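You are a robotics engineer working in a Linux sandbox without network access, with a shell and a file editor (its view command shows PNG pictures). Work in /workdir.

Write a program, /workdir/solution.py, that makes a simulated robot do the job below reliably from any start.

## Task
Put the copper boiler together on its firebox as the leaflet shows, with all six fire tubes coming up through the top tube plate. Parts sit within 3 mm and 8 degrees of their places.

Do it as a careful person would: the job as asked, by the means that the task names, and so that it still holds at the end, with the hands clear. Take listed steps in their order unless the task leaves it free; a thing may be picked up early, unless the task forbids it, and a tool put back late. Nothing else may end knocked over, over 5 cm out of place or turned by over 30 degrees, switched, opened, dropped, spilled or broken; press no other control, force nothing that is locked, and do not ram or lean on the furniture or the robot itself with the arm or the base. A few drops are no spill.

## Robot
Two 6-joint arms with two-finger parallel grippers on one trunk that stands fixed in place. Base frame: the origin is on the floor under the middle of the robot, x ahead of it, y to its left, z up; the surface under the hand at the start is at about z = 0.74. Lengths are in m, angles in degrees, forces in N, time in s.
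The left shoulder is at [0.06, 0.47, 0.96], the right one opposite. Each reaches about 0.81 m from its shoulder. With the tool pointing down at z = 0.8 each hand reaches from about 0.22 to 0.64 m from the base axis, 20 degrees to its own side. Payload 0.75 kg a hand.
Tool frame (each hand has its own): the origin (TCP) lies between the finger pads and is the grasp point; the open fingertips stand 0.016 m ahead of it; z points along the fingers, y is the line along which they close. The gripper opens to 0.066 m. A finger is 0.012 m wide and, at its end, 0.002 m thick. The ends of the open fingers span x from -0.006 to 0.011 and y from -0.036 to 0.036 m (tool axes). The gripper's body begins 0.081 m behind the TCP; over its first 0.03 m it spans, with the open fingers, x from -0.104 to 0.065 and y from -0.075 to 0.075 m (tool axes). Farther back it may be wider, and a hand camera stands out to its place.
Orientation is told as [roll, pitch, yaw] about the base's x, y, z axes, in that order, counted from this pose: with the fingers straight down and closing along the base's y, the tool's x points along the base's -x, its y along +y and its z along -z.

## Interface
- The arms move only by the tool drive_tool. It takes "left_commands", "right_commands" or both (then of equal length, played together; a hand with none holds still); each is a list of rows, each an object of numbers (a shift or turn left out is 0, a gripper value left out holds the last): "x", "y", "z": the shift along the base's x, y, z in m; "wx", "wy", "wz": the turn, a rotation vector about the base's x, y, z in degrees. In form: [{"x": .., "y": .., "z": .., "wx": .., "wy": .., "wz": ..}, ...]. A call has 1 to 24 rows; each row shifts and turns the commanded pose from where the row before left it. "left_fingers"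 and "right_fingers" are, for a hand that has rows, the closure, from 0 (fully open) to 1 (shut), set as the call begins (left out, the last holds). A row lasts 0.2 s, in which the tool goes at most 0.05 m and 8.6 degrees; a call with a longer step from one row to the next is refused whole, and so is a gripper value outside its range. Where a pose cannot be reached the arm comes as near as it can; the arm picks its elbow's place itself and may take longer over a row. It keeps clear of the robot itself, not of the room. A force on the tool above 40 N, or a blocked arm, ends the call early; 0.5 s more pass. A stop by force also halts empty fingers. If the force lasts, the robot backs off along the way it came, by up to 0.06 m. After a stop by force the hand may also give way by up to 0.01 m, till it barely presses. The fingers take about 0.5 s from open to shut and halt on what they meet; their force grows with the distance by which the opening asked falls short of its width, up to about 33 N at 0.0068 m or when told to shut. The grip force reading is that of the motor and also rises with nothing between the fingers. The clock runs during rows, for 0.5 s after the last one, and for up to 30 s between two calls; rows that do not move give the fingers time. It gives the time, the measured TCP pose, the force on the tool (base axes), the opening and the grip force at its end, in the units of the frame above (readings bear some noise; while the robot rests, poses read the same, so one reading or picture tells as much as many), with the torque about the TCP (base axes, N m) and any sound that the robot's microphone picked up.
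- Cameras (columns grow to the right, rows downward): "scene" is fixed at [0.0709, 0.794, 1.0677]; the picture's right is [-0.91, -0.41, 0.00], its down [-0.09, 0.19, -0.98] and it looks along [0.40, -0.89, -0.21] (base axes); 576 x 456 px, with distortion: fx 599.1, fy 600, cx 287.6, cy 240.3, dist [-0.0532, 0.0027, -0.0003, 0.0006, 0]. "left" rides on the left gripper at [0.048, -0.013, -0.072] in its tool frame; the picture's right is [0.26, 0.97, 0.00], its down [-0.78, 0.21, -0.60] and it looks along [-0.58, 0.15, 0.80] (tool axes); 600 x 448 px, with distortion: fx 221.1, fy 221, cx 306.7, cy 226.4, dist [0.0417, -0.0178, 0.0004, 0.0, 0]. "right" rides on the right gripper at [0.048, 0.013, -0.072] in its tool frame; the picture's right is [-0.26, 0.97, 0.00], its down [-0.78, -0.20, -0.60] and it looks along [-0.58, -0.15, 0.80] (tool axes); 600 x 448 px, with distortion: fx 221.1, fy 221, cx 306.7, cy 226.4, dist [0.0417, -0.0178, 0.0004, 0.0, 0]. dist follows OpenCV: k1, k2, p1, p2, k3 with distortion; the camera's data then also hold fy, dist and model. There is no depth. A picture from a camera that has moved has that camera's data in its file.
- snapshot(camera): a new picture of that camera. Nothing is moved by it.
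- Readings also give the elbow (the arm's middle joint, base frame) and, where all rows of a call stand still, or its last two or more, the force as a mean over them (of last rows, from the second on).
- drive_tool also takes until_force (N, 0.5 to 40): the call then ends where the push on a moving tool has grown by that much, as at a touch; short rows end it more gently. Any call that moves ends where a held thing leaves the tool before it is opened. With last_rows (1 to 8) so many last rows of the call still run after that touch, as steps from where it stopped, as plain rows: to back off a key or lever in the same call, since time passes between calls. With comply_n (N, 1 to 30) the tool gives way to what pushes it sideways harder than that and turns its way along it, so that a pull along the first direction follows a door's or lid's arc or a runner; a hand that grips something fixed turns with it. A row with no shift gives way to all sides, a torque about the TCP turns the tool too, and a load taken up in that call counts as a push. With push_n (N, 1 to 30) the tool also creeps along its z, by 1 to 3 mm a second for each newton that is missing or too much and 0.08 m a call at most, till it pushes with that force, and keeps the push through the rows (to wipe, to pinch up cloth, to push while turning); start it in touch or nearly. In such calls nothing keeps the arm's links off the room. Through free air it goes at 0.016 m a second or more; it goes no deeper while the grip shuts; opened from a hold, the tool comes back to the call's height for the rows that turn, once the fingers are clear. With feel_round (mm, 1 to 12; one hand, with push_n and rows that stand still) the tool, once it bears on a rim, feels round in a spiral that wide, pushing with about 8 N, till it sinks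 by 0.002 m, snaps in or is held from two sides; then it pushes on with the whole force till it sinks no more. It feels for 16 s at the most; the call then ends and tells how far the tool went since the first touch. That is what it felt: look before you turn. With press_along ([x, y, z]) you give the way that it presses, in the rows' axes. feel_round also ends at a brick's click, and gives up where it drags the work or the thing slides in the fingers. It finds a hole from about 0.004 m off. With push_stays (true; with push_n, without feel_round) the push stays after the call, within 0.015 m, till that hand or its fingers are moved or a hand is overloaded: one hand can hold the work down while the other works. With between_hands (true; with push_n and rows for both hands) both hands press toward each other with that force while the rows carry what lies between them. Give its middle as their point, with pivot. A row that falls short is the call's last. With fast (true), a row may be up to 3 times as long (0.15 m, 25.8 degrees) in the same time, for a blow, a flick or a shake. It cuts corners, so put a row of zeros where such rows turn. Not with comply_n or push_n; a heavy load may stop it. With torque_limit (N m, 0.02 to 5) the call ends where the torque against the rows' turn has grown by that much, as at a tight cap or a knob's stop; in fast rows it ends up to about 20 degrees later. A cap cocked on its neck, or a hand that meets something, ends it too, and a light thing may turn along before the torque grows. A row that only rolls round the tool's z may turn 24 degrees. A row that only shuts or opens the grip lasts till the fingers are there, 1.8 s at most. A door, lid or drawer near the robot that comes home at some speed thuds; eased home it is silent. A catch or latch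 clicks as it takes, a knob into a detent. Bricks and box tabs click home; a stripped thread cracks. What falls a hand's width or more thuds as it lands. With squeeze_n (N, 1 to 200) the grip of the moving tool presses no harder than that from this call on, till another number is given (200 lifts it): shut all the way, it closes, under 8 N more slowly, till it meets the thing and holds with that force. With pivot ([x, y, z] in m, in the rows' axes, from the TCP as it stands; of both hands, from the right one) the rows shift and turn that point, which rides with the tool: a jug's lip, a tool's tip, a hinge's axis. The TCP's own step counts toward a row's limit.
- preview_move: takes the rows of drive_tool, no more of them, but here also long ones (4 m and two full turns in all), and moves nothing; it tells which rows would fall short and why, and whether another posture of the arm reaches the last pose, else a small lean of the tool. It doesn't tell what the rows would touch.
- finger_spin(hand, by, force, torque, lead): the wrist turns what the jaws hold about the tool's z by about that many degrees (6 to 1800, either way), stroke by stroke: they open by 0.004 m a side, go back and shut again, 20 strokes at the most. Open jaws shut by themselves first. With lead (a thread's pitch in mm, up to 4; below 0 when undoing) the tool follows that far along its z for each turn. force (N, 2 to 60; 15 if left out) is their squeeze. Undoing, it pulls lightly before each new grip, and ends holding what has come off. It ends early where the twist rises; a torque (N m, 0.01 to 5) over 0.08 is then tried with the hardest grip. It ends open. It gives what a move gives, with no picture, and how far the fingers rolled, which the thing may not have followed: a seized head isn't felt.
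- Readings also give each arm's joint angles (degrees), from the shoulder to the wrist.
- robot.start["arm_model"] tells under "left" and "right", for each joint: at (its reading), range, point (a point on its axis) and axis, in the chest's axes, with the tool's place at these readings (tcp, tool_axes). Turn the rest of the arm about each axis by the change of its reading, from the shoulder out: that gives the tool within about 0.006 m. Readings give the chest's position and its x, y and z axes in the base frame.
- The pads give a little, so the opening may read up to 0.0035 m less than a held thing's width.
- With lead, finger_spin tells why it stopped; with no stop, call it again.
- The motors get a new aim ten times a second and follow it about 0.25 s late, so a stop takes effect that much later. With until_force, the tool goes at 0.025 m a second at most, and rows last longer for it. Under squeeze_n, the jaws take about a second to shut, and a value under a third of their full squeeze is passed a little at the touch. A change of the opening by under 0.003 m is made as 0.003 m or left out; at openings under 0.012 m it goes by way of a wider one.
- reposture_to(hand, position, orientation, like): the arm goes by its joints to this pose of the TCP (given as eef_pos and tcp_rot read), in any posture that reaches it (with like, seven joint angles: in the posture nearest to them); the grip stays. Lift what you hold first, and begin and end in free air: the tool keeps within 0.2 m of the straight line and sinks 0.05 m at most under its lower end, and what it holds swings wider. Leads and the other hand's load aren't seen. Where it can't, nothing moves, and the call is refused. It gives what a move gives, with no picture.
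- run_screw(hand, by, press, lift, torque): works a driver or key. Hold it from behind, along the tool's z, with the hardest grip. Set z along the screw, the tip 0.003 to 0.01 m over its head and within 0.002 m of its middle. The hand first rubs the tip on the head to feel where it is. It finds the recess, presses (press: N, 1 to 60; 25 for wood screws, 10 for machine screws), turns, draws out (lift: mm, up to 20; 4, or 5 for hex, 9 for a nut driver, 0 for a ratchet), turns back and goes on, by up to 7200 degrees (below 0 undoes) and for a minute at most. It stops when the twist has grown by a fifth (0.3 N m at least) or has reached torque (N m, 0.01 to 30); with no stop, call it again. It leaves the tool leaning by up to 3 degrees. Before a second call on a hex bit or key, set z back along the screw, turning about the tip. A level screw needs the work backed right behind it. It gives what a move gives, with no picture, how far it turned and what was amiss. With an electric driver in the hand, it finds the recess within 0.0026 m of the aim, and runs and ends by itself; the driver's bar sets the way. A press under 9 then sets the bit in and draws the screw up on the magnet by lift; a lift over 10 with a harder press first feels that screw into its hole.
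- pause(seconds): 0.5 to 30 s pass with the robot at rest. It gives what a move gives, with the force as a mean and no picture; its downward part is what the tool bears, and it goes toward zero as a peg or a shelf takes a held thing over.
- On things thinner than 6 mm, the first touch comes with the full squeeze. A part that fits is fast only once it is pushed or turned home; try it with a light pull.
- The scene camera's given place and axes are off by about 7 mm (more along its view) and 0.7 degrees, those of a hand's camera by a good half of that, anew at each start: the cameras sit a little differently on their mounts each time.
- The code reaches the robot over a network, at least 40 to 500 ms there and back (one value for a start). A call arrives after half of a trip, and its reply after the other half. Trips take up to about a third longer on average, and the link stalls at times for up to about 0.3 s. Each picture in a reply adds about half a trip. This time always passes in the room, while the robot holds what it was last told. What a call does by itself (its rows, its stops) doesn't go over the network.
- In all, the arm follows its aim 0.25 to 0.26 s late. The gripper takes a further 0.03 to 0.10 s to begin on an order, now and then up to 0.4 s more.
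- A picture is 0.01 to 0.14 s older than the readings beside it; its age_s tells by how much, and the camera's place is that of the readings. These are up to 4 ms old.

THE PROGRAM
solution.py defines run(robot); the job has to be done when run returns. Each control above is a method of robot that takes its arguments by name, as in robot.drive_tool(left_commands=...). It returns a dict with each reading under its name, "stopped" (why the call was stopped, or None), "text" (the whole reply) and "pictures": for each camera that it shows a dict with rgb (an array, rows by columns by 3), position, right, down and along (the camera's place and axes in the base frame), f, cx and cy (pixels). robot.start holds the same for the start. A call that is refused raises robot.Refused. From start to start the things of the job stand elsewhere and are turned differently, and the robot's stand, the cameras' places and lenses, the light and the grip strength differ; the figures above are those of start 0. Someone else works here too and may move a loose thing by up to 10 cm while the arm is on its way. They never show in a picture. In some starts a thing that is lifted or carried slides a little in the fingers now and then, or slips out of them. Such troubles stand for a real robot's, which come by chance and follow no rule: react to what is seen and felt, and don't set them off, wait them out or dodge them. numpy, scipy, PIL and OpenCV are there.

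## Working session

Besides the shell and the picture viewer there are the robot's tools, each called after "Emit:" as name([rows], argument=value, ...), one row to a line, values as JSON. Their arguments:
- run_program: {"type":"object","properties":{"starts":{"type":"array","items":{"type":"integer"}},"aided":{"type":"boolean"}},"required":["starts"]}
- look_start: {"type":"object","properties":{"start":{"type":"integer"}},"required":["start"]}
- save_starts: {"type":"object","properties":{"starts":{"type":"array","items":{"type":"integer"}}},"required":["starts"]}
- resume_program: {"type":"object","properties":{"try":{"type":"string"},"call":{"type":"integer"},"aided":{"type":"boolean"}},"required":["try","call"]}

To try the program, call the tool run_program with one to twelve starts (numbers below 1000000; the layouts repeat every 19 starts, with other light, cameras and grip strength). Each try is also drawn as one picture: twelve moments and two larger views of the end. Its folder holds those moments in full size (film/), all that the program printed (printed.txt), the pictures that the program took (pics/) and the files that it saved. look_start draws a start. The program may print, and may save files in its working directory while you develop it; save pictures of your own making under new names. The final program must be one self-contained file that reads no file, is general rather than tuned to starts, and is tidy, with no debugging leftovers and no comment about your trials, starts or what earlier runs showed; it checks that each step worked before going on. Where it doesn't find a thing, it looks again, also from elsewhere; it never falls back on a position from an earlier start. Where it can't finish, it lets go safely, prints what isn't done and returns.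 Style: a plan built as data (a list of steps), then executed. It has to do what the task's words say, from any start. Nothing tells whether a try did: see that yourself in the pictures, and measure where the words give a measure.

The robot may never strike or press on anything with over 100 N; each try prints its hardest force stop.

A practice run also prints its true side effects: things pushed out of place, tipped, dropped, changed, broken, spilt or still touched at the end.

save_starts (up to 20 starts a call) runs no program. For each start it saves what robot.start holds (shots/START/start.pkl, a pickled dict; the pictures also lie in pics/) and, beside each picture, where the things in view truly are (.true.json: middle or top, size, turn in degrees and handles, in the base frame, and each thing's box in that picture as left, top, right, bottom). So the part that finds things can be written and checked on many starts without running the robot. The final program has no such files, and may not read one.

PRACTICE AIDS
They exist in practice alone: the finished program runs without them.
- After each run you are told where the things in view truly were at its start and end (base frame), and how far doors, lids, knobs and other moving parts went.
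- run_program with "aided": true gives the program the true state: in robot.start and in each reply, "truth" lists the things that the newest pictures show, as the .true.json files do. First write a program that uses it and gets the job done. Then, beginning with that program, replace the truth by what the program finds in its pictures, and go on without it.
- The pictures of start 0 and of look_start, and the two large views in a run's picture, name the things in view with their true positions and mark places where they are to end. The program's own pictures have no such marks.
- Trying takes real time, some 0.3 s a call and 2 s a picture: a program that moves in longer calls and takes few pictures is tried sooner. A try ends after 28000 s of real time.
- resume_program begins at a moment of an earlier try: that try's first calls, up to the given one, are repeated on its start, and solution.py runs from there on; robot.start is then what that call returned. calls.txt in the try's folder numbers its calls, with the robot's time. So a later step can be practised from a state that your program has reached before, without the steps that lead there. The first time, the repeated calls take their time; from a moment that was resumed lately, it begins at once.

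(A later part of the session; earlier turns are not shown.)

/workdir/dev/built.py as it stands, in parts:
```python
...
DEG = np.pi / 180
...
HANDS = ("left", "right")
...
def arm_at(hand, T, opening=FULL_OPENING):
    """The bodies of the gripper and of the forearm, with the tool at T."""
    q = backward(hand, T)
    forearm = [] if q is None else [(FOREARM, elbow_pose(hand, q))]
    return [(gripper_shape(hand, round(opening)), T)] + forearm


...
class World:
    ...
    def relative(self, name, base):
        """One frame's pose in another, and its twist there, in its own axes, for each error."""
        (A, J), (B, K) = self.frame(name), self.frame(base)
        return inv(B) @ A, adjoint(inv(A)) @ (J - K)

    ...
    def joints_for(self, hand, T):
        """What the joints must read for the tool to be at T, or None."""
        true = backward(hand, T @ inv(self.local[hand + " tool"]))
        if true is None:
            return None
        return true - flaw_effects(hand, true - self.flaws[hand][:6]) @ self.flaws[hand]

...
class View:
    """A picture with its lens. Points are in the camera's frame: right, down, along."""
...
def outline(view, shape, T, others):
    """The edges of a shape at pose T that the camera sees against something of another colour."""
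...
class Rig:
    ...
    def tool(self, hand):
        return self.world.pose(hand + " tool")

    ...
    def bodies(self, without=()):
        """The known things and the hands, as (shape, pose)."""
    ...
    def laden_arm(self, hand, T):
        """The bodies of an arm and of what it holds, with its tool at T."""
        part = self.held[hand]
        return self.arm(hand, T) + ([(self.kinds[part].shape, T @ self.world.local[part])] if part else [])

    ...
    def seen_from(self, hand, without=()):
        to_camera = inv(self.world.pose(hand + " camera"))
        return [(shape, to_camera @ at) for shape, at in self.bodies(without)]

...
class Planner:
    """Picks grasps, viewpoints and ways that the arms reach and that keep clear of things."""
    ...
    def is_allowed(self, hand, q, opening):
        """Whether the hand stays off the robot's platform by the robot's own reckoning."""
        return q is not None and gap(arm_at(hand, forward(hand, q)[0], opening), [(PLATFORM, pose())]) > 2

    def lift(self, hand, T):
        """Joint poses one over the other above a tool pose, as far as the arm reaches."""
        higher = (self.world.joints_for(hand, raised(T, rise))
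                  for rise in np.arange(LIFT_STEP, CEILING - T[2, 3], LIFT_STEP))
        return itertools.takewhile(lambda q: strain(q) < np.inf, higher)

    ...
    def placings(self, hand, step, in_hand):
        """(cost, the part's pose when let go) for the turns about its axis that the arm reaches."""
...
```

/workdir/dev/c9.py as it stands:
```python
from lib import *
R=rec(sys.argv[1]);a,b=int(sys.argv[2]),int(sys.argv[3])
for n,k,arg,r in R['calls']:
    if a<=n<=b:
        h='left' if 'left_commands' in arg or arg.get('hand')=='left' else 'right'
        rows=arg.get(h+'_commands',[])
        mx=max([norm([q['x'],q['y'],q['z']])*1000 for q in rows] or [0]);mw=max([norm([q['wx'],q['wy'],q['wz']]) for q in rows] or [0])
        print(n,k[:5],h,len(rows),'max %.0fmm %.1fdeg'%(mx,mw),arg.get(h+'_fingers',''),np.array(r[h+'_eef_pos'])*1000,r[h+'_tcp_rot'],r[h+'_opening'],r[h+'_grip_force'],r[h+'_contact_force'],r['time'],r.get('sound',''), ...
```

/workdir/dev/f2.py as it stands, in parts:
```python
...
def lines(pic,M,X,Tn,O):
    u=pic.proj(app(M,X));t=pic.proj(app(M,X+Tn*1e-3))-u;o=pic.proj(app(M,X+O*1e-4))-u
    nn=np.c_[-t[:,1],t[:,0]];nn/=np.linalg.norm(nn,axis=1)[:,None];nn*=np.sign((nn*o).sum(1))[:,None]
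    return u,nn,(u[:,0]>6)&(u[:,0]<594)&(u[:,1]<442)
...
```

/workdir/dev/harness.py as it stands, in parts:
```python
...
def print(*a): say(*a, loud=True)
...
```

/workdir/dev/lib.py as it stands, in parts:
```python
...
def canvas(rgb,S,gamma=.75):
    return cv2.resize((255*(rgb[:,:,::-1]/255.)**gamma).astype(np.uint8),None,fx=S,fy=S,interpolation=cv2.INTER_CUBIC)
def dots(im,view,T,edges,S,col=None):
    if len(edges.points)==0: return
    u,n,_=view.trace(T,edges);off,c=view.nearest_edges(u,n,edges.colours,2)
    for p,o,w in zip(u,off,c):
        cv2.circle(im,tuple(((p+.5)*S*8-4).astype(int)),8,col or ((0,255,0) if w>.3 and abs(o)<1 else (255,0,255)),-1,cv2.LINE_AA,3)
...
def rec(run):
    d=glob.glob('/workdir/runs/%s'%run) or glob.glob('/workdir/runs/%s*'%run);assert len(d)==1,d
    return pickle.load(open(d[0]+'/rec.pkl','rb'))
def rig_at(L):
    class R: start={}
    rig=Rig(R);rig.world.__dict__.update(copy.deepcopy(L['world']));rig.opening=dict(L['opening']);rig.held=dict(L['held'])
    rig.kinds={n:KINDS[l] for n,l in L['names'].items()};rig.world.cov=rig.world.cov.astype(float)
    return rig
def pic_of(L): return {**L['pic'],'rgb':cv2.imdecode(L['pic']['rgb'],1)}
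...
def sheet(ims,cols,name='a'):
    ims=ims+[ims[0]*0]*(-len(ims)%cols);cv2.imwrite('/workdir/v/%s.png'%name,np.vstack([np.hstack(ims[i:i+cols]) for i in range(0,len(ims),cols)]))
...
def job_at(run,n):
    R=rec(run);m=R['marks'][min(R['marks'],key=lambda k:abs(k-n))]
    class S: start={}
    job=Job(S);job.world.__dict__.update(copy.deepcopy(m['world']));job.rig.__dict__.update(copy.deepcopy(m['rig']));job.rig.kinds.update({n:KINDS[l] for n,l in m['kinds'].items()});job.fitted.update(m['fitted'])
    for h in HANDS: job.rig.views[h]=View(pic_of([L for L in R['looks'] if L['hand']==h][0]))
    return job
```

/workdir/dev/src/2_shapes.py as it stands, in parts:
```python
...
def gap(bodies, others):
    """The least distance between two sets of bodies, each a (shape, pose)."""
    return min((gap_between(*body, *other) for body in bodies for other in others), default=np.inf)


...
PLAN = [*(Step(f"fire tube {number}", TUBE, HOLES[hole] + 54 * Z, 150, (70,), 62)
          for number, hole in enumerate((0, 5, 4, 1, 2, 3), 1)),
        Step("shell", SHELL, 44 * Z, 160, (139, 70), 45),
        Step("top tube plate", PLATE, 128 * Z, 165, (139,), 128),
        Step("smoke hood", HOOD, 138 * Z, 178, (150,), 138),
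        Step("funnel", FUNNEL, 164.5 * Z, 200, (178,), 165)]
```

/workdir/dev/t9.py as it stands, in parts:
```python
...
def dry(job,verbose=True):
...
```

Emit:
run_program(starts=[7,12,16,8,11,0,2,4,9,17,18,22], aided=true)

```text
start 7: the program ran to its end; ended at 968 s after 506 calls; force stops 0; side effects: none; picture: runs/018_start7/film.png
truly, at the start (base frame, m): copper fire tube middle [0.421, 0.052, 0.795], turned -90.0 degrees; copper fire tube middle [0.421, -0.218, 0.795], turned -90.0 degrees; copper fire tube middle [0.455, 0.052, 0.795], turned -90.0 degrees; copper fire tube middle [0.455, -0.218, 0.795], turned -90.0 degrees; copper fire tube middle [0.489, 0.052, 0.795], turned -90.0 degrees; copper fire tube middle [0.489, -0.218, 0.795], turned -90.0 degrees; copper boiler shell middle [0.479, 0.154, 0.794], turned -64.0 degrees; top tube plate middle [0.379, -0.418, 0.759], turned 121.0 degrees; black smoke hood middle [0.482, -0.371, 0.769], turned -17.0 degrees; brass topped funnel pipe middle [0.383, 0.218, 0.781], turned -96.0 degrees; boiler kit board middle [0.435, -0.083, 0.754], turned -90.0 degrees; boiler firebox middle [0.485, -0.083, 0.784], turned -90.0 degrees; boiler leaflet middle [0.701, -0.071, 0.873], turned -90.0 degrees
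truly, at the end (base frame, m): copper boiler shell middle [0.485, -0.083, 0.838], turned -128.0 degrees; top tube plate middle [0.486, -0.084, 0.89], turned 89.0 degrees; black smoke hood middle [0.486, -0.084, 0.907], turned 58.0 degrees; brass topped funnel pipe middle [0.486, -0.084, 0.946], turned -119.0 degrees; boiler kit board middle [0.435, -0.083, 0.754], turned -90.0 degrees; boiler firebox middle [0.485, -0.083, 0.784], turned -90.0 degrees
[443] funnel: the funnel does not go in.
[506] The boiler is put together.
calls 506 strokes 34 cpu 85

start 12: the program ran to its end; ended at 849 s after 379 calls; force stops 0; side effects: none; picture: runs/018_start12/film.png
truly, at the start (base frame, m): copper fire tube middle [0.371, 0.002, 0.795], turned -90.0 degrees; copper fire tube middle [0.371, -0.268, 0.795], turned -90.0 degrees; copper fire tube middle [0.405, 0.002, 0.795], turned -90.0 degrees; copper fire tube middle [0.405, -0.268, 0.795], turned -90.0 degrees; copper fire tube middle [0.439, 0.002, 0.795], turned -90.0 degrees; copper fire tube middle [0.439, -0.268, 0.795], turned -90.0 degrees; copper boiler shell middle [0.476, 0.172, 0.794], turned -29.0 degrees; top tube plate middle [0.366, -0.435, 0.762], turned 177.0 degrees; black smoke hood middle [0.464, -0.438, 0.769], turned 177.0 degrees; brass topped funnel pipe middle [0.292, 0.131, 0.781], turned -95.0 degrees; boiler firebox middle [0.435, -0.133, 0.784], turned -90.0 degrees; boiler kit board middle [0.385, -0.133, 0.754], turned -90.0 degrees; boiler leaflet middle [0.648, -0.114, 0.873], turned -91.0 degrees
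truly, at the end (base frame, m): copper boiler shell middle [0.435, -0.133, 0.838], turned -30.0 degrees; top tube plate middle [0.435, -0.133, 0.89], turned 150.0 degrees; black smoke hood middle [0.435, -0.134, 0.907], turned -97.0 degrees; brass topped funnel pipe middle [0.435, -0.134, 0.946], turned -46.0 degrees; boiler firebox middle [0.435, -0.133, 0.784], turned -90.0 degrees; boiler kit board middle [0.385, -0.133, 0.754], turned -90.0 degrees; boiler leaflet middle [0.648, -0.114, 0.873], turned -91.0 degrees
[379] The boiler is put together.
calls 379 strokes 12 cpu 96

start 16: the program ran to its end; ended at 719 s after 376 calls; force stops 0; side effects: none; picture: runs/018_start16/film.png
truly, at the start (base frame, m): copper fire tube middle [0.321, 0.152, 0.795], turned -90.0 degrees; copper fire tube middle [0.321, -0.118, 0.795], turned -90.0 degrees; copper fire tube middle [0.355, 0.152, 0.795], turned -90.0 degrees; copper fire tube middle [0.355, -0.118, 0.795], turned -90.0 degrees; copper fire tube middle [0.389, 0.152, 0.795], turned -90.0 degrees; copper fire tube middle [0.389, -0.118, 0.795], turned -90.0 degrees; copper boiler shell middle [0.472, 0.304, 0.794], turned 172.0 degrees; top tube plate middle [0.282, -0.284, 0.762], turned -24.0 degrees; black smoke hood middle [0.387, -0.234, 0.769], turned 175.0 degrees; brass topped funnel pipe middle [0.242, 0.371, 0.752], turned 13.0 degrees; boiler firebox middle [0.385, 0.017, 0.784], turned -90.0 degrees; boiler kit board middle [0.335, 0.017, 0.754], turned -90.0 degrees; boiler leaflet middle [0.597, 0.017, 0.873], turned -90.0 degrees
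truly, at the end (base frame, m): copper boiler shell middle [0.385, 0.017, 0.838], turned 104.0 degrees; top tube plate middle [0.385, 0.017, 0.89], turned -90.0 degrees; black smoke hood middle [0.385, 0.017, 0.907], turned -112.0 degrees; brass topped funnel pipe middle [0.385, 0.016, 0.946], turned 118.0 degrees; boiler firebox middle [0.385, 0.017, 0.784], turned -90.0 degrees; boiler kit board middle [0.335, 0.017, 0.754], turned -90.0 degrees; boiler leaflet middle [0.597, 0.017, 0.873], turned -90.0 degrees
[376] The boiler is put together.
calls 376 strokes 12 cpu 87

start 8: the program ran to its end; ended at 685 s after 357 calls; force stops 0; side effects: none; picture: runs/018_start8/film.png
truly, at the start (base frame, m): copper fire tube middle [0.421, 0.002, 0.795], turned -90.0 degrees; copper fire tube middle [0.421, -0.268, 0.795], turned -90.0 degrees; copper fire tube middle [0.455, 0.002, 0.795], turned -90.0 degrees; copper fire tube middle [0.455, -0.268, 0.795], turned -90.0 degrees; copper fire tube middle [0.489, 0.002, 0.795], turned -90.0 degrees; copper fire tube middle [0.489, -0.268, 0.795], turned -90.0 degrees; copper boiler shell middle [0.458, 0.142, 0.794], turned 146.0 degrees; top tube plate middle [0.391, -0.401, 0.762], turned -158.0 degrees; black smoke hood middle [0.559, -0.412, 0.769], turned 28.0 degrees; brass topped funnel pipe middle [0.353, 0.129, 0.781], turned -100.0 degrees; boiler kit board middle [0.435, -0.133, 0.754], turned -90.0 degrees; boiler firebox middle [0.485, -0.133, 0.784], turned -90.0 degrees
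truly, at the end (base frame, m): copper boiler shell middle [0.485, -0.132, 0.838], turned 157.0 degrees; top tube plate middle [0.485, -0.133, 0.89], turned -90.0 degrees; black smoke hood middle [0.485, -0.132, 0.907], turned 90.0 degrees; brass topped funnel pipe middle [0.485, -0.132, 0.946], turned -112.0 degrees; boiler kit board middle [0.435, -0.133, 0.754], turned -90.0 degrees; boiler firebox middle [0.485, -0.133, 0.784], turned -90.0 degrees; boiler leaflet middle [0.697, -0.133, 0.873], turned -90.0 degrees
[357] The boiler is put together.
calls 357 strokes 13 cpu 63

start 11: the program ran to its end; ended at 1087 s after 454 calls; force stops 0; side effects: none; picture: runs/018_start11/film.png
truly, at the start (base frame, m): copper fire tube middle [0.371, 0.052, 0.795], turned -90.0 degrees; copper fire tube middle [0.371, -0.218, 0.795], turned -90.0 degrees; copper fire tube middle [0.405, 0.052, 0.795], turned -90.0 degrees; copper fire tube middle [0.405, -0.218, 0.795], turned -90.0 degrees; copper fire tube middle [0.439, 0.052, 0.795], turned -90.0 degrees; copper fire tube middle [0.439, -0.218, 0.795], turned -90.0 degrees; copper boiler shell middle [0.501, 0.218, 0.794], turned 158.0 degrees; top tube plate middle [0.368, -0.363, 0.762], turned -60.0 degrees; black smoke hood middle [0.499, -0.326, 0.769], turned -111.0 degrees; brass topped funnel pipe middle [0.333, 0.271, 0.752], turned 11.0 degrees; boiler firebox middle [0.435, -0.083, 0.784], turned -90.0 degrees; boiler kit board middle [0.385, -0.083, 0.754], turned -90.0 degrees; boiler leaflet middle [0.649, -0.099, 0.873], turned -89.0 degrees
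truly, at the end (base frame, m): copper boiler shell middle [0.435, -0.082, 0.838], turned -178.0 degrees; top tube plate middle [0.435, -0.082, 0.89], turned 30.0 degrees; black smoke hood middle [0.435, -0.082, 0.907], turned -46.0 degrees; brass topped funnel pipe middle [0.435, -0.082, 0.946], turned 137.0 degrees; boiler firebox middle [0.435, -0.083, 0.784], turned -90.0 degrees; boiler kit board middle [0.385, -0.083, 0.754], turned -90.0 degrees; boiler leaflet middle [0.649, -0.099, 0.873], turned -89.0 degrees
[204] fire tube 6: the fire tube can't be fitted as it is held.
[387] !! heard: thud, thud
[395] funnel: the funnel did not stay in its place.
[454] The boiler is put together.
calls 454 strokes 12 cpu 116

start 0: the program ran to its end; ended at 739 s after 371 calls; force stops 0; side effects: none; picture: runs/018_start0/film.png
truly, at the start (base frame, m): copper fire tube middle [0.421, 0.102, 0.795], turned -90.0 degrees; copper fire tube middle [0.421, -0.168, 0.795], turned -90.0 degrees; copper fire tube middle [0.455, 0.102, 0.795], turned -90.0 degrees; copper fire tube middle [0.455, -0.168, 0.795], turned -90.0 degrees; copper fire tube middle [0.489, 0.102, 0.795], turned -90.0 degrees; copper fire tube middle [0.489, -0.168, 0.795], turned -90.0 degrees; copper boiler shell middle [0.515, 0.264, 0.794], turned -107.0 degrees; top tube plate middle [0.364, -0.304, 0.762], turned -66.0 degrees; black smoke hood middle [0.558, -0.316, 0.769], turned 158.0 degrees; brass topped funnel pipe middle [0.376, 0.313, 0.772], turned 34.0 degrees; boiler firebox middle [0.485, -0.033, 0.784], turned -90.0 degrees; boiler kit board middle [0.435, -0.033, 0.754], turned -90.0 degrees; boiler leaflet middle [0.697, -0.033, 0.873], turned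 -90.0 degrees
truly, at the end (base frame, m): copper boiler shell middle [0.485, -0.032, 0.838], turned -101.0 degrees; top tube plate middle [0.485, -0.033, 0.89], turned -30.0 degrees; black smoke hood middle [0.485, -0.033, 0.907], turned 165.0 degrees; brass topped funnel pipe middle [0.485, -0.033, 0.946], turned 62.0 degrees; boiler kit board middle [0.435, -0.033, 0.754], turned -90.0 degrees; boiler firebox middle [0.485, -0.033, 0.784], turned -90.0 degrees
[371] The boiler is put together.
calls 371 strokes 11 cpu 89

start 2: the program ran to its end; ended at 863 s after 384 calls; force stops 1, the hardest at 40 N; side effects: none; picture: runs/018_start2/film.png
truly, at the start (base frame, m): copper fire tube middle [0.321, 0.102, 0.795], turned -90.0 degrees; copper fire tube middle [0.321, -0.168, 0.795], turned -90.0 degrees; copper fire tube middle [0.355, 0.102, 0.795], turned -90.0 degrees; copper fire tube middle [0.355, -0.168, 0.795], turned -90.0 degrees; copper fire tube middle [0.389, 0.102, 0.795], turned -90.0 degrees; copper fire tube middle [0.389, -0.168, 0.795], turned -90.0 degrees; copper boiler shell middle [0.369, 0.235, 0.794], turned 16.0 degrees; top tube plate middle [0.297, -0.33, 0.762], turned 12.0 degrees; black smoke hood middle [0.439, -0.319, 0.769], turned -158.0 degrees; brass topped funnel pipe middle [0.376, 0.307, 0.772], turned 172.0 degrees; boiler firebox middle [0.385, -0.033, 0.784], turned -90.0 degrees; boiler kit board middle [0.335, -0.033, 0.754], turned -90.0 degrees; boiler leaflet middle [0.599, -0.026, 0.873], turned -89.0 degrees
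truly, at the end (base frame, m): copper boiler shell middle [0.385, -0.034, 0.838], turned 31.0 degrees; top tube plate middle [0.385, -0.033, 0.89], turned 90.0 degrees; black smoke hood middle [0.386, -0.033, 0.907], turned -78.0 degrees; brass topped funnel pipe middle [0.386, -0.033, 0.946], turned -159.0 degrees; boiler firebox middle [0.385, -0.033, 0.784], turned -90.0 degrees; boiler kit board middle [0.335, -0.033, 0.754], turned -90.0 degrees; boiler leaflet middle [0.599, -0.026, 0.873], turned -89.0 degrees
[304] !! stopped in row 1 (right hand): the force on the tool passed its limit at 40 N (the readings are from after the stop); the commanded pose is now the measured one
[304] smoke hood: the right arm was stopped (stopped in row 1 (right hand): the force on the tool passed its limit at 40 N (the readings are from after the stop); the commanded pose is now the measured one).
[384] The boiler is put together.
calls 384 strokes 12 cpu 69

start 4: the program ran to its end; ended at 788 s after 385 calls; force stops 1, the hardest at 40 N; side effects: none; picture: runs/018_start4/film.png
truly, at the start (base frame, m): copper fire tube middle [0.371, 0.052, 0.795], turned -90.0 degrees; copper fire tube middle [0.371, -0.218, 0.795], turned -90.0 degrees; copper fire tube middle [0.405, 0.052, 0.795], turned -90.0 degrees; copper fire tube middle [0.405, -0.218, 0.795], turned -90.0 degrees; copper fire tube middle [0.439, 0.052, 0.795], turned -90.0 degrees; copper fire tube middle [0.439, -0.218, 0.795], turned -90.0 degrees; copper boiler shell middle [0.503, 0.209, 0.794], turned 94.0 degrees; top tube plate middle [0.343, -0.395, 0.762], turned -39.0 degrees; black smoke hood middle [0.464, -0.382, 0.769], turned 165.0 degrees; brass topped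 funnel pipe middle [0.395, 0.177, 0.781], turned 70.0 degrees; boiler firebox middle [0.435, -0.083, 0.784], turned -90.0 degrees; boiler kit board middle [0.385, -0.083, 0.754], turned -90.0 degrees; boiler leaflet middle [0.648, -0.134, 0.873], turned -90.0 degrees
truly, at the end (base frame, m): copper boiler shell middle [0.435, -0.083, 0.838], turned 119.0 degrees; top tube plate middle [0.435, -0.083, 0.89], turned 30.0 degrees; black smoke hood middle [0.435, -0.083, 0.907], turned -113.0 degrees; brass topped funnel pipe middle [0.435, -0.084, 0.946], turned 94.0 degrees; boiler firebox middle [0.435, -0.083, 0.784], turned -90.0 degrees; boiler kit board middle [0.385, -0.083, 0.754], turned -90.0 degrees; boiler leaflet middle [0.648, -0.134, 0.873], turned -90.0 degrees
[310] !! stopped in row 1 (right hand): the force on the tool passed its limit at 40 N (the readings are from after the stop); the commanded pose is now the measured one
[310] smoke hood: the right arm was stopped (stopped in row 1 (right hand): the force on the tool passed its limit at 40 N (the readings are from after the stop); the commanded pose is now the measured one).
[385] The boiler is put together.
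calls 385 strokes 11 cpu 73

start 9: the program ran to its end; ended at 836 s after 376 calls; force stops 0; side effects: none; picture: runs/018_start9/film.png
truly, at the start (base frame, m): copper fire tube middle [0.321, 0.102, 0.795], turned -90.0 degrees; copper fire tube middle [0.321, -0.168, 0.795], turned -90.0 degrees; copper fire tube middle [0.355, 0.102, 0.795], turned -90.0 degrees; copper fire tube middle [0.355, -0.168, 0.795], turned -90.0 degrees; copper fire tube middle [0.389, 0.102, 0.795], turned -90.0 degrees; copper fire tube middle [0.389, -0.168, 0.795], turned -90.0 degrees; copper boiler shell middle [0.389, 0.275, 0.794], turned 93.0 degrees; top tube plate middle [0.323, -0.297, 0.762], turned 178.0 degrees; black smoke hood middle [0.429, -0.334, 0.769], turned -24.0 degrees; brass topped funnel pipe middle [0.322, 0.243, 0.781], turned -26.0 degrees; boiler firebox middle [0.385, -0.033, 0.784], turned -90.0 degrees; boiler kit board middle [0.335, -0.033, 0.754], turned -90.0 degrees; boiler leaflet middle [0.593, -0.016, 0.873], turned -90.0 degrees
truly, at the end (base frame, m): copper boiler shell middle [0.385, -0.033, 0.838], turned 29.0 degrees; top tube plate middle [0.385, -0.033, 0.89], turned 90.0 degrees; black smoke hood middle [0.385, -0.033, 0.907], turned 62.0 degrees; brass topped funnel pipe middle [0.386, -0.033, 0.946], turned -103.0 degrees; boiler firebox middle [0.385, -0.033, 0.784], turned -90.0 degrees; boiler kit board middle [0.335, -0.033, 0.754], turned -90.0 degrees; boiler leaflet middle [0.593, -0.016, 0.873], turned -90.0 degrees
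[376] The boiler is put together.
calls 376 strokes 11 cpu 68

start 17: the program ran to its end; ended at 817 s after 428 calls; force stops 0; side effects: none; picture: runs/018_start17/film.png
truly, at the start (base frame, m): copper fire tube middle [0.421, 0.102, 0.795], turned -90.0 degrees; copper fire tube middle [0.421, -0.168, 0.795], turned -90.0 degrees; copper fire tube middle [0.455, 0.102, 0.795], turned -90.0 degrees; copper fire tube middle [0.455, -0.168, 0.795], turned -90.0 degrees; copper fire tube middle [0.489, 0.102, 0.795], turned -90.0 degrees; copper fire tube middle [0.489, -0.168, 0.795], turned -90.0 degrees; copper boiler shell middle [0.515, 0.228, 0.794], turned 17.0 degrees; top tube plate middle [0.362, -0.311, 0.762], turned 5.0 degrees; black smoke hood middle [0.513, -0.293, 0.769], turned 165.0 degrees; brass topped funnel pipe middle [0.469, 0.321, 0.772], turned -73.0 degrees; boiler kit board middle [0.435, -0.033, 0.754], turned -90.0 degrees; boiler firebox middle [0.485, -0.033, 0.784], turned -90.0 degrees
truly, at the end (base frame, m): copper boiler shell middle [0.485, -0.033, 0.838], turned -53.0 degrees; top tube plate middle [0.485, -0.033, 0.89], turned 30.0 degrees; black smoke hood middle [0.484, -0.033, 0.907], turned 167.0 degrees; brass topped funnel pipe middle [0.485, -0.034, 0.946], turned -45.0 degrees; boiler kit board middle [0.435, -0.033, 0.754], turned -90.0 degrees; boiler firebox middle [0.485, -0.033, 0.784], turned -90.0 degrees
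[273] top tube plate: the top tube plate is not where it was.
[311] !! stopped in row 6 (right hand): the held thing left the tool; the commanded pose is now the measured one
[311] top tube plate: the right arm was stopped (stopped in row 6 (right hand): the held thing left the tool; the commanded pose is now the measured one).
[428] The boiler is put together.
calls 428 strokes 12 cpu 78

start 18: the program ran to its end; ended at 741 s after 368 calls; force stops 0; side effects: none; picture: runs/018_start18/film.png
truly, at the start (base frame, m): copper fire tube middle [0.371, 0.152, 0.795], turned -90.0 degrees; copper fire tube middle [0.371, -0.118, 0.795], turned -90.0 degrees; copper fire tube middle [0.405, 0.152, 0.795], turned -90.0 degrees; copper fire tube middle [0.405, -0.118, 0.795], turned -90.0 degrees; copper fire tube middle [0.439, 0.152, 0.795], turned -90.0 degrees; copper fire tube middle [0.439, -0.118, 0.795], turned -90.0 degrees; copper boiler shell middle [0.505, 0.296, 0.794], turned -167.0 degrees; top tube plate middle [0.325, -0.267, 0.762], turned 19.0 degrees; black smoke hood middle [0.494, -0.276, 0.769], turned 9.0 degrees; brass topped funnel pipe middle [0.31, 0.299, 0.781], turned -34.0 degrees; boiler firebox middle [0.435, 0.017, 0.784], turned -90.0 degrees; boiler kit board middle [0.385, 0.017, 0.754], turned -90.0 degrees; boiler leaflet middle [0.648, 0.007, 0.873], turned -91.0 degrees
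truly, at the end (base frame, m): copper boiler shell middle [0.435, 0.017, 0.838], turned 152.0 degrees; top tube plate middle [0.435, 0.017, 0.89], turned -31.0 degrees; black smoke hood middle [0.435, 0.016, 0.907], turned 6.0 degrees; brass topped funnel pipe middle [0.435, 0.016, 0.946], turned 4.0 degrees; boiler firebox middle [0.435, 0.017, 0.784], turned -90.0 degrees; boiler kit board middle [0.385, 0.017, 0.754], turned -90.0 degrees; boiler leaflet middle [0.648, 0.007, 0.873], turned -91.0 degrees
[368] The boiler is put together.
calls 368 strokes 11 cpu 71

start 22: the program ran to its end; ended at 969 s after 419 calls; force stops 0; side effects: none; picture: runs/018_start22/film.png
truly, at the start (base frame, m): copper fire tube middle [0.371, 0.052, 0.795], turned -90.0 degrees; copper fire tube middle [0.371, -0.218, 0.795], turned -90.0 degrees; copper fire tube middle [0.405, 0.052, 0.795], turned -90.0 degrees; copper fire tube middle [0.405, -0.218, 0.795], turned -90.0 degrees; copper fire tube middle [0.439, 0.052, 0.795], turned -90.0 degrees; copper fire tube middle [0.439, -0.218, 0.795], turned -90.0 degrees; copper boiler shell middle [0.477, 0.255, 0.791], turned 78.0 degrees; top tube plate middle [0.391, -0.325, 0.762], turned 45.0 degrees; black smoke hood middle [0.424, -0.423, 0.765], turned -84.0 degrees; brass topped funnel pipe middle [0.296, 0.268, 0.772], turned 150.0 degrees; boiler firebox middle [0.435, -0.083, 0.784], turned -90.0 degrees; boiler kit board middle [0.385, -0.083, 0.754], turned -90.0 degrees; boiler leaflet middle [0.647, -0.089, 0.873], turned -91.0 degrees
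truly, at the end (base frame, m): copper boiler shell middle [0.435, -0.083, 0.838], turned 79.0 degrees; top tube plate middle [0.435, -0.083, 0.89], turned -30.0 degrees; black smoke hood middle [0.434, -0.083, 0.907], turned 2.0 degrees; brass topped funnel pipe middle [0.434, -0.083, 0.946], turned 79.0 degrees; boiler firebox middle [0.435, -0.083, 0.784], turned -90.0 degrees; boiler kit board middle [0.385, -0.083, 0.754], turned -90.0 degrees; boiler leaflet middle [0.647, -0.089, 0.873], turned -91.0 degrees
[303] smoke hood: the smoke hood is not where it was.
[368] funnel: the funnel can't be fitted as it is held.
[419] The boiler is put together.
calls 419 strokes 11 cpu 85
```

```bash
cd /workdir/dev; export OMP_NUM_THREADS=1; cat > L.sh <<'E'
#!/bin/bash
awk -F'[][]' -v a=$2 -v b=$3 '$2>=a && $2<=b' /workdir/runs/$1/lines.txt | grep -v "${4:-zzzz}" | cut -c1-170
E
chmod +x L.sh; ./L.sh 018_start2 290 305; python3 c9.py 018_start2 297 306; echo; ./L.sh 018_start4 298 311; python3 c9.py 018_start4 304 311; echo; ./L.sh 018_start7 340 385
```

```text
[292]   look l firebx:0.90/41 rackss:1.00/38 top t9:0.81/103 | r firebx:1.00/33 rackss:1.00/52 top t9:0.96/111
[292] seated T [ -0.0   0.0 128.0]
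[292] STEP smoke hood
[295] take smoke hood #10 right lean 20
[296]   look r firebx:- rackss:1.00/21 smoke0:0.88/52
[298]   look r firebx:- rackss:- smoke0:0.87/52
[300]   look r firebx:- rackss:- smoke0:0.87/52
[304] !! stopped in row 1 (right hand): the force on the tool passed its limit at 40 N (the readings are from after the stop); the commanded pose is now the measured one
[304] smoke hood: the right arm was stopped (stopped in row 1 (right hand): the force on the tool passed its limit at 40 N (the readings are from after the stop); the com
297 drive right 10 max 16mm 1.3deg  [ 433.30 -327.20  821.10] [-0.7, -18.8, 69.1] 0.034 0.0 [-1.7, 0.8, -2.4] 671.1  
299 drive right 7 max 12mm 0.4deg  [ 434.40 -322.20  802.40] [-0.2, -19.0, 68.9] 0.034 0.0 [-3.0, -0.4, -0.5] 674.1  
301 drive right 6 max 11mm 0.4deg  [ 437.60 -317.00  792.80] [-0.5, -19.6, 69.0] 0.034 0.1 [2.0, 0.5, 1.9] 676.8  
302 drive right 5 max 4mm 0.6deg  [ 434.50 -317.70  791.30] [-0.1, -19.1, 68.8] 0.034 0.1 [-2.6, -0.9, -0.4] 678.6  
303 drive right 5 max 5mm 0.5deg  [ 434.30 -317.00  792.00] [0.1, -19.2, 69.1] 0.034 0.0 [-3.5, -0.8, -0.7] 680.5  
304 drive right 3 max 0mm 0.0deg 1.0 [ 435.70 -316.50  793.10] [-0.2, -19.6, 69.5] 0.0208 0.1 [1.1, 0.6, 0.0] 681.6  stopped in row 1 (right hand): the force on the to
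305 drive left 22 max 17mm 5.1deg  [  316.30   184.30  1004.70] [2.3, -1.7, -42.0] 0.066 0.0 [0.4, -0.4, -1.9] 687.0  
306 drive right 3 max 0mm 0.0deg 0.593939393939394 [ 434.20 -317.40  792.60] [0.0, -19.3, 69.5] 0.0268 0.1 [-2.4, -1.1, -0.4] 688.7  

[300]   look l firebx:0.98/56 rackss:1.00/42 top t9:0.79/99 | r firebx:1.00/14 rackss:1.00/29 top t9:0.86/98
[300] seated T [ -0.0  -0.0 128.0]
[300] STEP smoke hood
[303] take smoke hood #10 right lean 20
[304]   look r firebx:- rackss:1.00/23 smoke0:0.93/61
[306]   look r firebx:- rackss:- smoke0:0.89/65
[308]   look r firebx:- rackss:- smoke0:0.91/65
[310] !! stopped in row 1 (right hand): the force on the tool passed its limit at 40 N (the readings are from after the stop); the commanded pose is now the measured one
[310] smoke hood: the right arm was stopped (stopped in row 1 (right hand): the force on the tool passed its limit at 40 N (the readings are from after the stop); the com
305 drive right 10 max 16mm 1.4deg  [ 463.30 -394.50  826.90] [0.1, -21.4, 61.1] 0.0338 0.1 [-0.1, -0.8, -1.1] 629.2  
307 drive right 7 max 16mm 1.6deg  [ 464.40 -387.30  808.00] [0.5, -21.8, 60.9] 0.0338 0.1 [0.3, 0.7, -0.8] 631.9  
309 drive right 6 max 12mm 0.7deg  [ 466.50 -385.70  795.20] [0.6, -21.7, 61.0] 0.0338 0.0 [1.2, -1.0, -0.7] 634.3  
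310 drive right 3 max 0mm 0.0deg 1.0 [ 467.30 -385.70  796.90] [0.3, -21.8, 61.1] 0.0238 0.0 [1.9, 0.2, 0.6] 635.4  stopped in row 1 (right hand): the force on the to
311 drive left 15 max 26mm 6.9deg  [  309.30   190.60  1008.70] [-1.7, 0.6, -44.0] 0.066 0.0 [1.6, -1.7, 0.7] 639.2  

[340]   look l firebx:- rackss:- funne8:0.91/67 | r firebx:- rackss:1.00/37 funne8:0.96/56
[340] seen [   1.2    0.2  206.4]
[341] at [   0.9    1.3  187.8]
[343]   look l firebx:- rackss:- funne8:0.90/62 | r firebx:- rackss:1.00/37 funne8:1.00/52
[343] seen [   1.1    1.5  188.1]
[346] stroke 10 [  2.3  -1.1 178.2] [2.1, -1.9, 3.3]
[346] at [  2.3  -1.1 178.2]
[348]   look l firebx:- rackss:- funne8:0.85/61 | r firebx:- rackss:1.00/35 funne8:0.98/47
[348] seen [  2.3  -1.0 178.0]
[349] stroke 16 [  2.6  -1.9 177.7] [4.6, -2.9, 6.2]
[349] at [  2.6  -1.9 177.7]
[351]   look l firebx:- rackss:- funne8:0.87/61 | r firebx:- rackss:1.00/35 funne8:1.00/45
[351] seen [  2.5  -1.5 177.8]
[353] at [ -0.2  -0.0 181.1]
[355]   look l firebx:- rackss:- funne8:0.85/61 | r firebx:- rackss:1.00/35 funne8:1.00/47
[355] seen [ -0.3   0.1 180.9]
[357] stroke 10 [  1.6  -1.8 177.7] [1.7, -3.0, 2.1]
[357] at [  1.6  -1.8 177.7]
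[359]   look l firebx:- rackss:- funne8:0.85/61 | r firebx:- rackss:1.00/35 funne8:1.00/48
[359] seen [  1.7  -1.8 177.8]
[360] stroke 16 [  2.3  -2.0 177.7] [1.5, -4.2, 3.7]
[360] at [  2.3  -2.0 177.7]
[362]   look l firebx:- rackss:- funne8:0.88/60 | r firebx:- rackss:1.00/35 funne8:1.00/47
[362] seen [  2.4  -2.0 177.7]
[364] at [  0.6  -1.7 185.2]
[366]   look l firebx:- rackss:- funne8:0.90/63 | r firebx:- rackss:1.00/35 funne8:1.00/48
[366] seen [  0.5  -1.5 185.3]
[367] stroke 10 [  1.0  -0.5 177.9] [-4.3, 3.0, 0.1]
[367] at [  1.0  -0.5 177.9]
[369]   look l firebx:- rackss:- funne8:0.85/62 | r firebx:- rackss:1.00/35 funne8:1.00/47
[369] seen [  0.8  -0.2 177.9]
[370] stroke 16 [  2.0  -2.3 177.7] [2.1, -2.4, 5.5]
[370] at [  2.0  -2.3 177.7]
[372]   look l firebx:- rackss:- funne8:0.87/61 | r firebx:- rackss:1.00/35 funne8:1.00/48
[372] seen [  2.2  -2.4 177.8]
[374] at [  2.0  -0.4 185.1]
[376]   look l firebx:- rackss:- funne8:0.83/63 | r firebx:- rackss:1.00/35 funne8:1.00/49
[376] seen [  1.9  -0.4 185.0]
[377] stroke 10 [  1.2  -0.7 177.8] [-1.7, 2.6, 0.6]
[377] at [  1.2  -0.7 177.8]
[379]   look l firebx:- rackss:- funne8:0.81/62 | r firebx:- rackss:1.00/35 funne8:1.00/49
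[379] seen [  1.1  -0.5 177.9]
[380] stroke 16 [  2.8  -1.9 178.0] [1.0, -1.6, 3.3]
[380] at [  2.8  -1.9 178.0]
[382]   look l firebx:- rackss:- funne8:0.85/61 | r firebx:- rackss:1.00/35 funne8:1.00/46
[382] seen [  2.8  -1.9 177.9]
[384] at [ -0.5  -1.7 184.8]
```

```bash
cd /workdir/dev; ./L.sh 018_start11 192 225 "   look"; echo; ./L.sh 018_start11 355 400;  echo; ./L.sh 018_start22 355 400 "   look"
```

```text
[194] take fire tube #4 left lean 30
[202] hold 7.5 [  0.6   0.4  78.7]
[204] fire tube 6: the fire tube can't be fitted as it is held.
[217]   JOLT shell #7 left [0.72, 0.8]
[217] is_there shell #7 T
[220] is_there smoke hood #10 T
[220] STEP fire tube 6
[222] take fire tube #4 left lean 30

[355]   look l firebx:- rackss:- funne8:0.92/95
[357]   look l firebx:- rackss:- funne8:0.96/91
[359]   look l firebx:- rackss:- funne8:0.93/88
[363] hold 20.7 [-3.6  0.1 42.2]
[365]   look l firebx:- rackss:- funne8:0.93/67
[365] route right 1
[366] route left 2
[371] at [   7.2    4.3  199.9]
[373]   look l firebx:- rackss:- funne8:0.93/67 | r firebx:- rackss:- funne8:0.93/68
[373] seen [   7.3    3.9  199.9]
[374] at [   2.8    2.9  183.6]
[376]   look l firebx:- rackss:- funne8:0.92/61 | r firebx:- rackss:- funne8:0.97/62
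[376] seen [   2.9    2.9  183.6]
[378] stroke 10 [   1.3    1.4  168.4] [2.3, -3.0, -0.2]
[378] at [   1.3    1.4  168.4]
[380]   look l firebx:- rackss:- funne8:0.96/53 | r firebx:- rackss:- funne8:0.87/54
[380] seen [   1.2    1.5  168.0]
[381] lower T [   2.3    0.6  165.2]
[385]   JOLT funnel #8 left [0.31, 1.0]
[385]   look l firebx:- rackss:- funne8:1.00/71 | r firebx:- rackss:- funne8:0.92/63
[387] !! heard: thud, thud
[389]   look r firebx:1.00/20 rackss:1.00/36 funne8:0.02/65
[391]   look r firebx:- rackss:- funne8:0.15/72
[395]   look l firebx:- rackss:1.00/25 funne8:0.03/74
[395] seated F [ -0.0   0.0 164.5]
[395] funnel: the funnel did not stay in its place.
[398]   look l firebx:0.98/60 rackss:0.98/52 funne8:0.05/76 | r firebx:1.00/88 rackss:0.98/49 funne8:0.01/79
[400]   look r firebx:0.95/100 rackss:0.98/50
[400] is_there firebox T

[356] seated T [ -0.0   0.0 138.0]
[356] STEP funnel
[359] take funnel #8 left lean 40
[366] hold 21.1 [  0.3   0.0  42.3]
[368]   JOLT funnel #8 left [0.4, 0.88]
[368] funnel: the funnel can't be fitted as it is held.
[373]   JOLT funnel #8 left [0.39, 0.83]
[381]   JOLT funnel #8 left [0.22, 0.88]
[384] is_there firebox T
[384] STEP funnel
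[386] take funnel #8 left lean 40
[394] hold 21.8 [  0.2   0.6  41.7]
[396] route right 1
[397] route left 2
```

```bash
cd /workdir/dev; export OMP_NUM_THREADS=1; python3 - <<'E'
from t9 import *
for run in ('017_start10','017_start14'):
    job=job_at(run,0);pl=job.planner;rig=job.rig;w=job.world
    orig=pl.route
    def route(h,g):
        r=orig(h,g)
        if not r:
            names=[n for n in rig.kinds if n!=rig.held[h]]+['plat','surr','grip','fore'];B=rig.bodies(without=[h,rig.held[h]])
            print(run,h,rig.held[h])
            for T in (rig.tool(h),g):
                print(T[:3,3],w.joints_for(h,T)/DEG,len(list(pl.lift(h,T))),pl.is_allowed(h,w.joints_for(h,T),rig.opening[h]),[(n,[round(gap([a],[b])) for a in rig.laden_arm(h,T)]) for n,b in zip(names,B) if gap(rig.laden_arm(h,T),[b])<25])
        return r
    pl.route=route;dry(job)
R=rec('018_start11');L=min(R['looks'],key=lambda L:abs(L['n']-204));rig=rig_at(L);pl=Planner(rig);n=rig.held['left'];st=PLAN[5]
B=rig.bodies(without=[*HANDS,n])
print([(round(c,1),round(gap(arm_at('left',p@inv(rig.world.local[n]),15),B),1)) for c,p in pl.placings('left',st,rig.world.local[n])])
E
```

```text
017_start10 right fire tube #3
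[ 348.41 -117.35  871.90] [ 53.67  16.92 107.81 -12.19  40.94  33.50] 21 True [('racks', [68, 159, 14])]
[ 359.14   27.34  987.46] [58.19 32.44 58.91  1.51 71.95 -1.16] 8 True [('grip', [-16, 49, 52])]
017_start14 left fire tube #5
[ 344.87   51.44  871.95] [ 49.54  24.59  99.13  28.51  35.11 -66.58] 21 True [('racks', [65, 180, 14])]
[359.14 -92.70 988.27] [63.66 40.26 48.56 -5.25 58.93  0.38] 6 True [('fire tube #1', [61, 183, 15]), ('fire tube #2', [66, 204, 15]), ('grip', [-6, 74, 46])]
[(np.float64(0.2), np.float64(2.0))]
```

```bash
cd /workdir/dev; export OMP_NUM_THREADS=1; python3 - <<'E'
from lib import *
R=rec('018_start11');ims=[]
def ov(L,S=2):
    rig=rig_at(L);p=pic_of(L);v=View(p);im=canvas(p['rgb'],S,.6);h=L['hand']
    for n in rig.kinds:
        if 'tube #' in n: continue
        T=rig.world.relative(n,h+' camera')[0];dots(im,v,T,outline(v,rig.kinds[n].shape,T,rig.seen_from(h,[n])),S)
    im=im[:600,200:1000];cv2.putText(im,'%d %s'%(L['n'],h),(5,15),0,.6,(0,255,255));return cv2.resize(im,None,fx=.6,fy=.6,interpolation=cv2.INTER_AREA)
for n in (375,379,384,376,380,385):
    ims.append(ov(min(R['looks'],key=lambda L:abs(L['n']-n))))
sheet(ims,3)
E
```

```text
(no output)
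```

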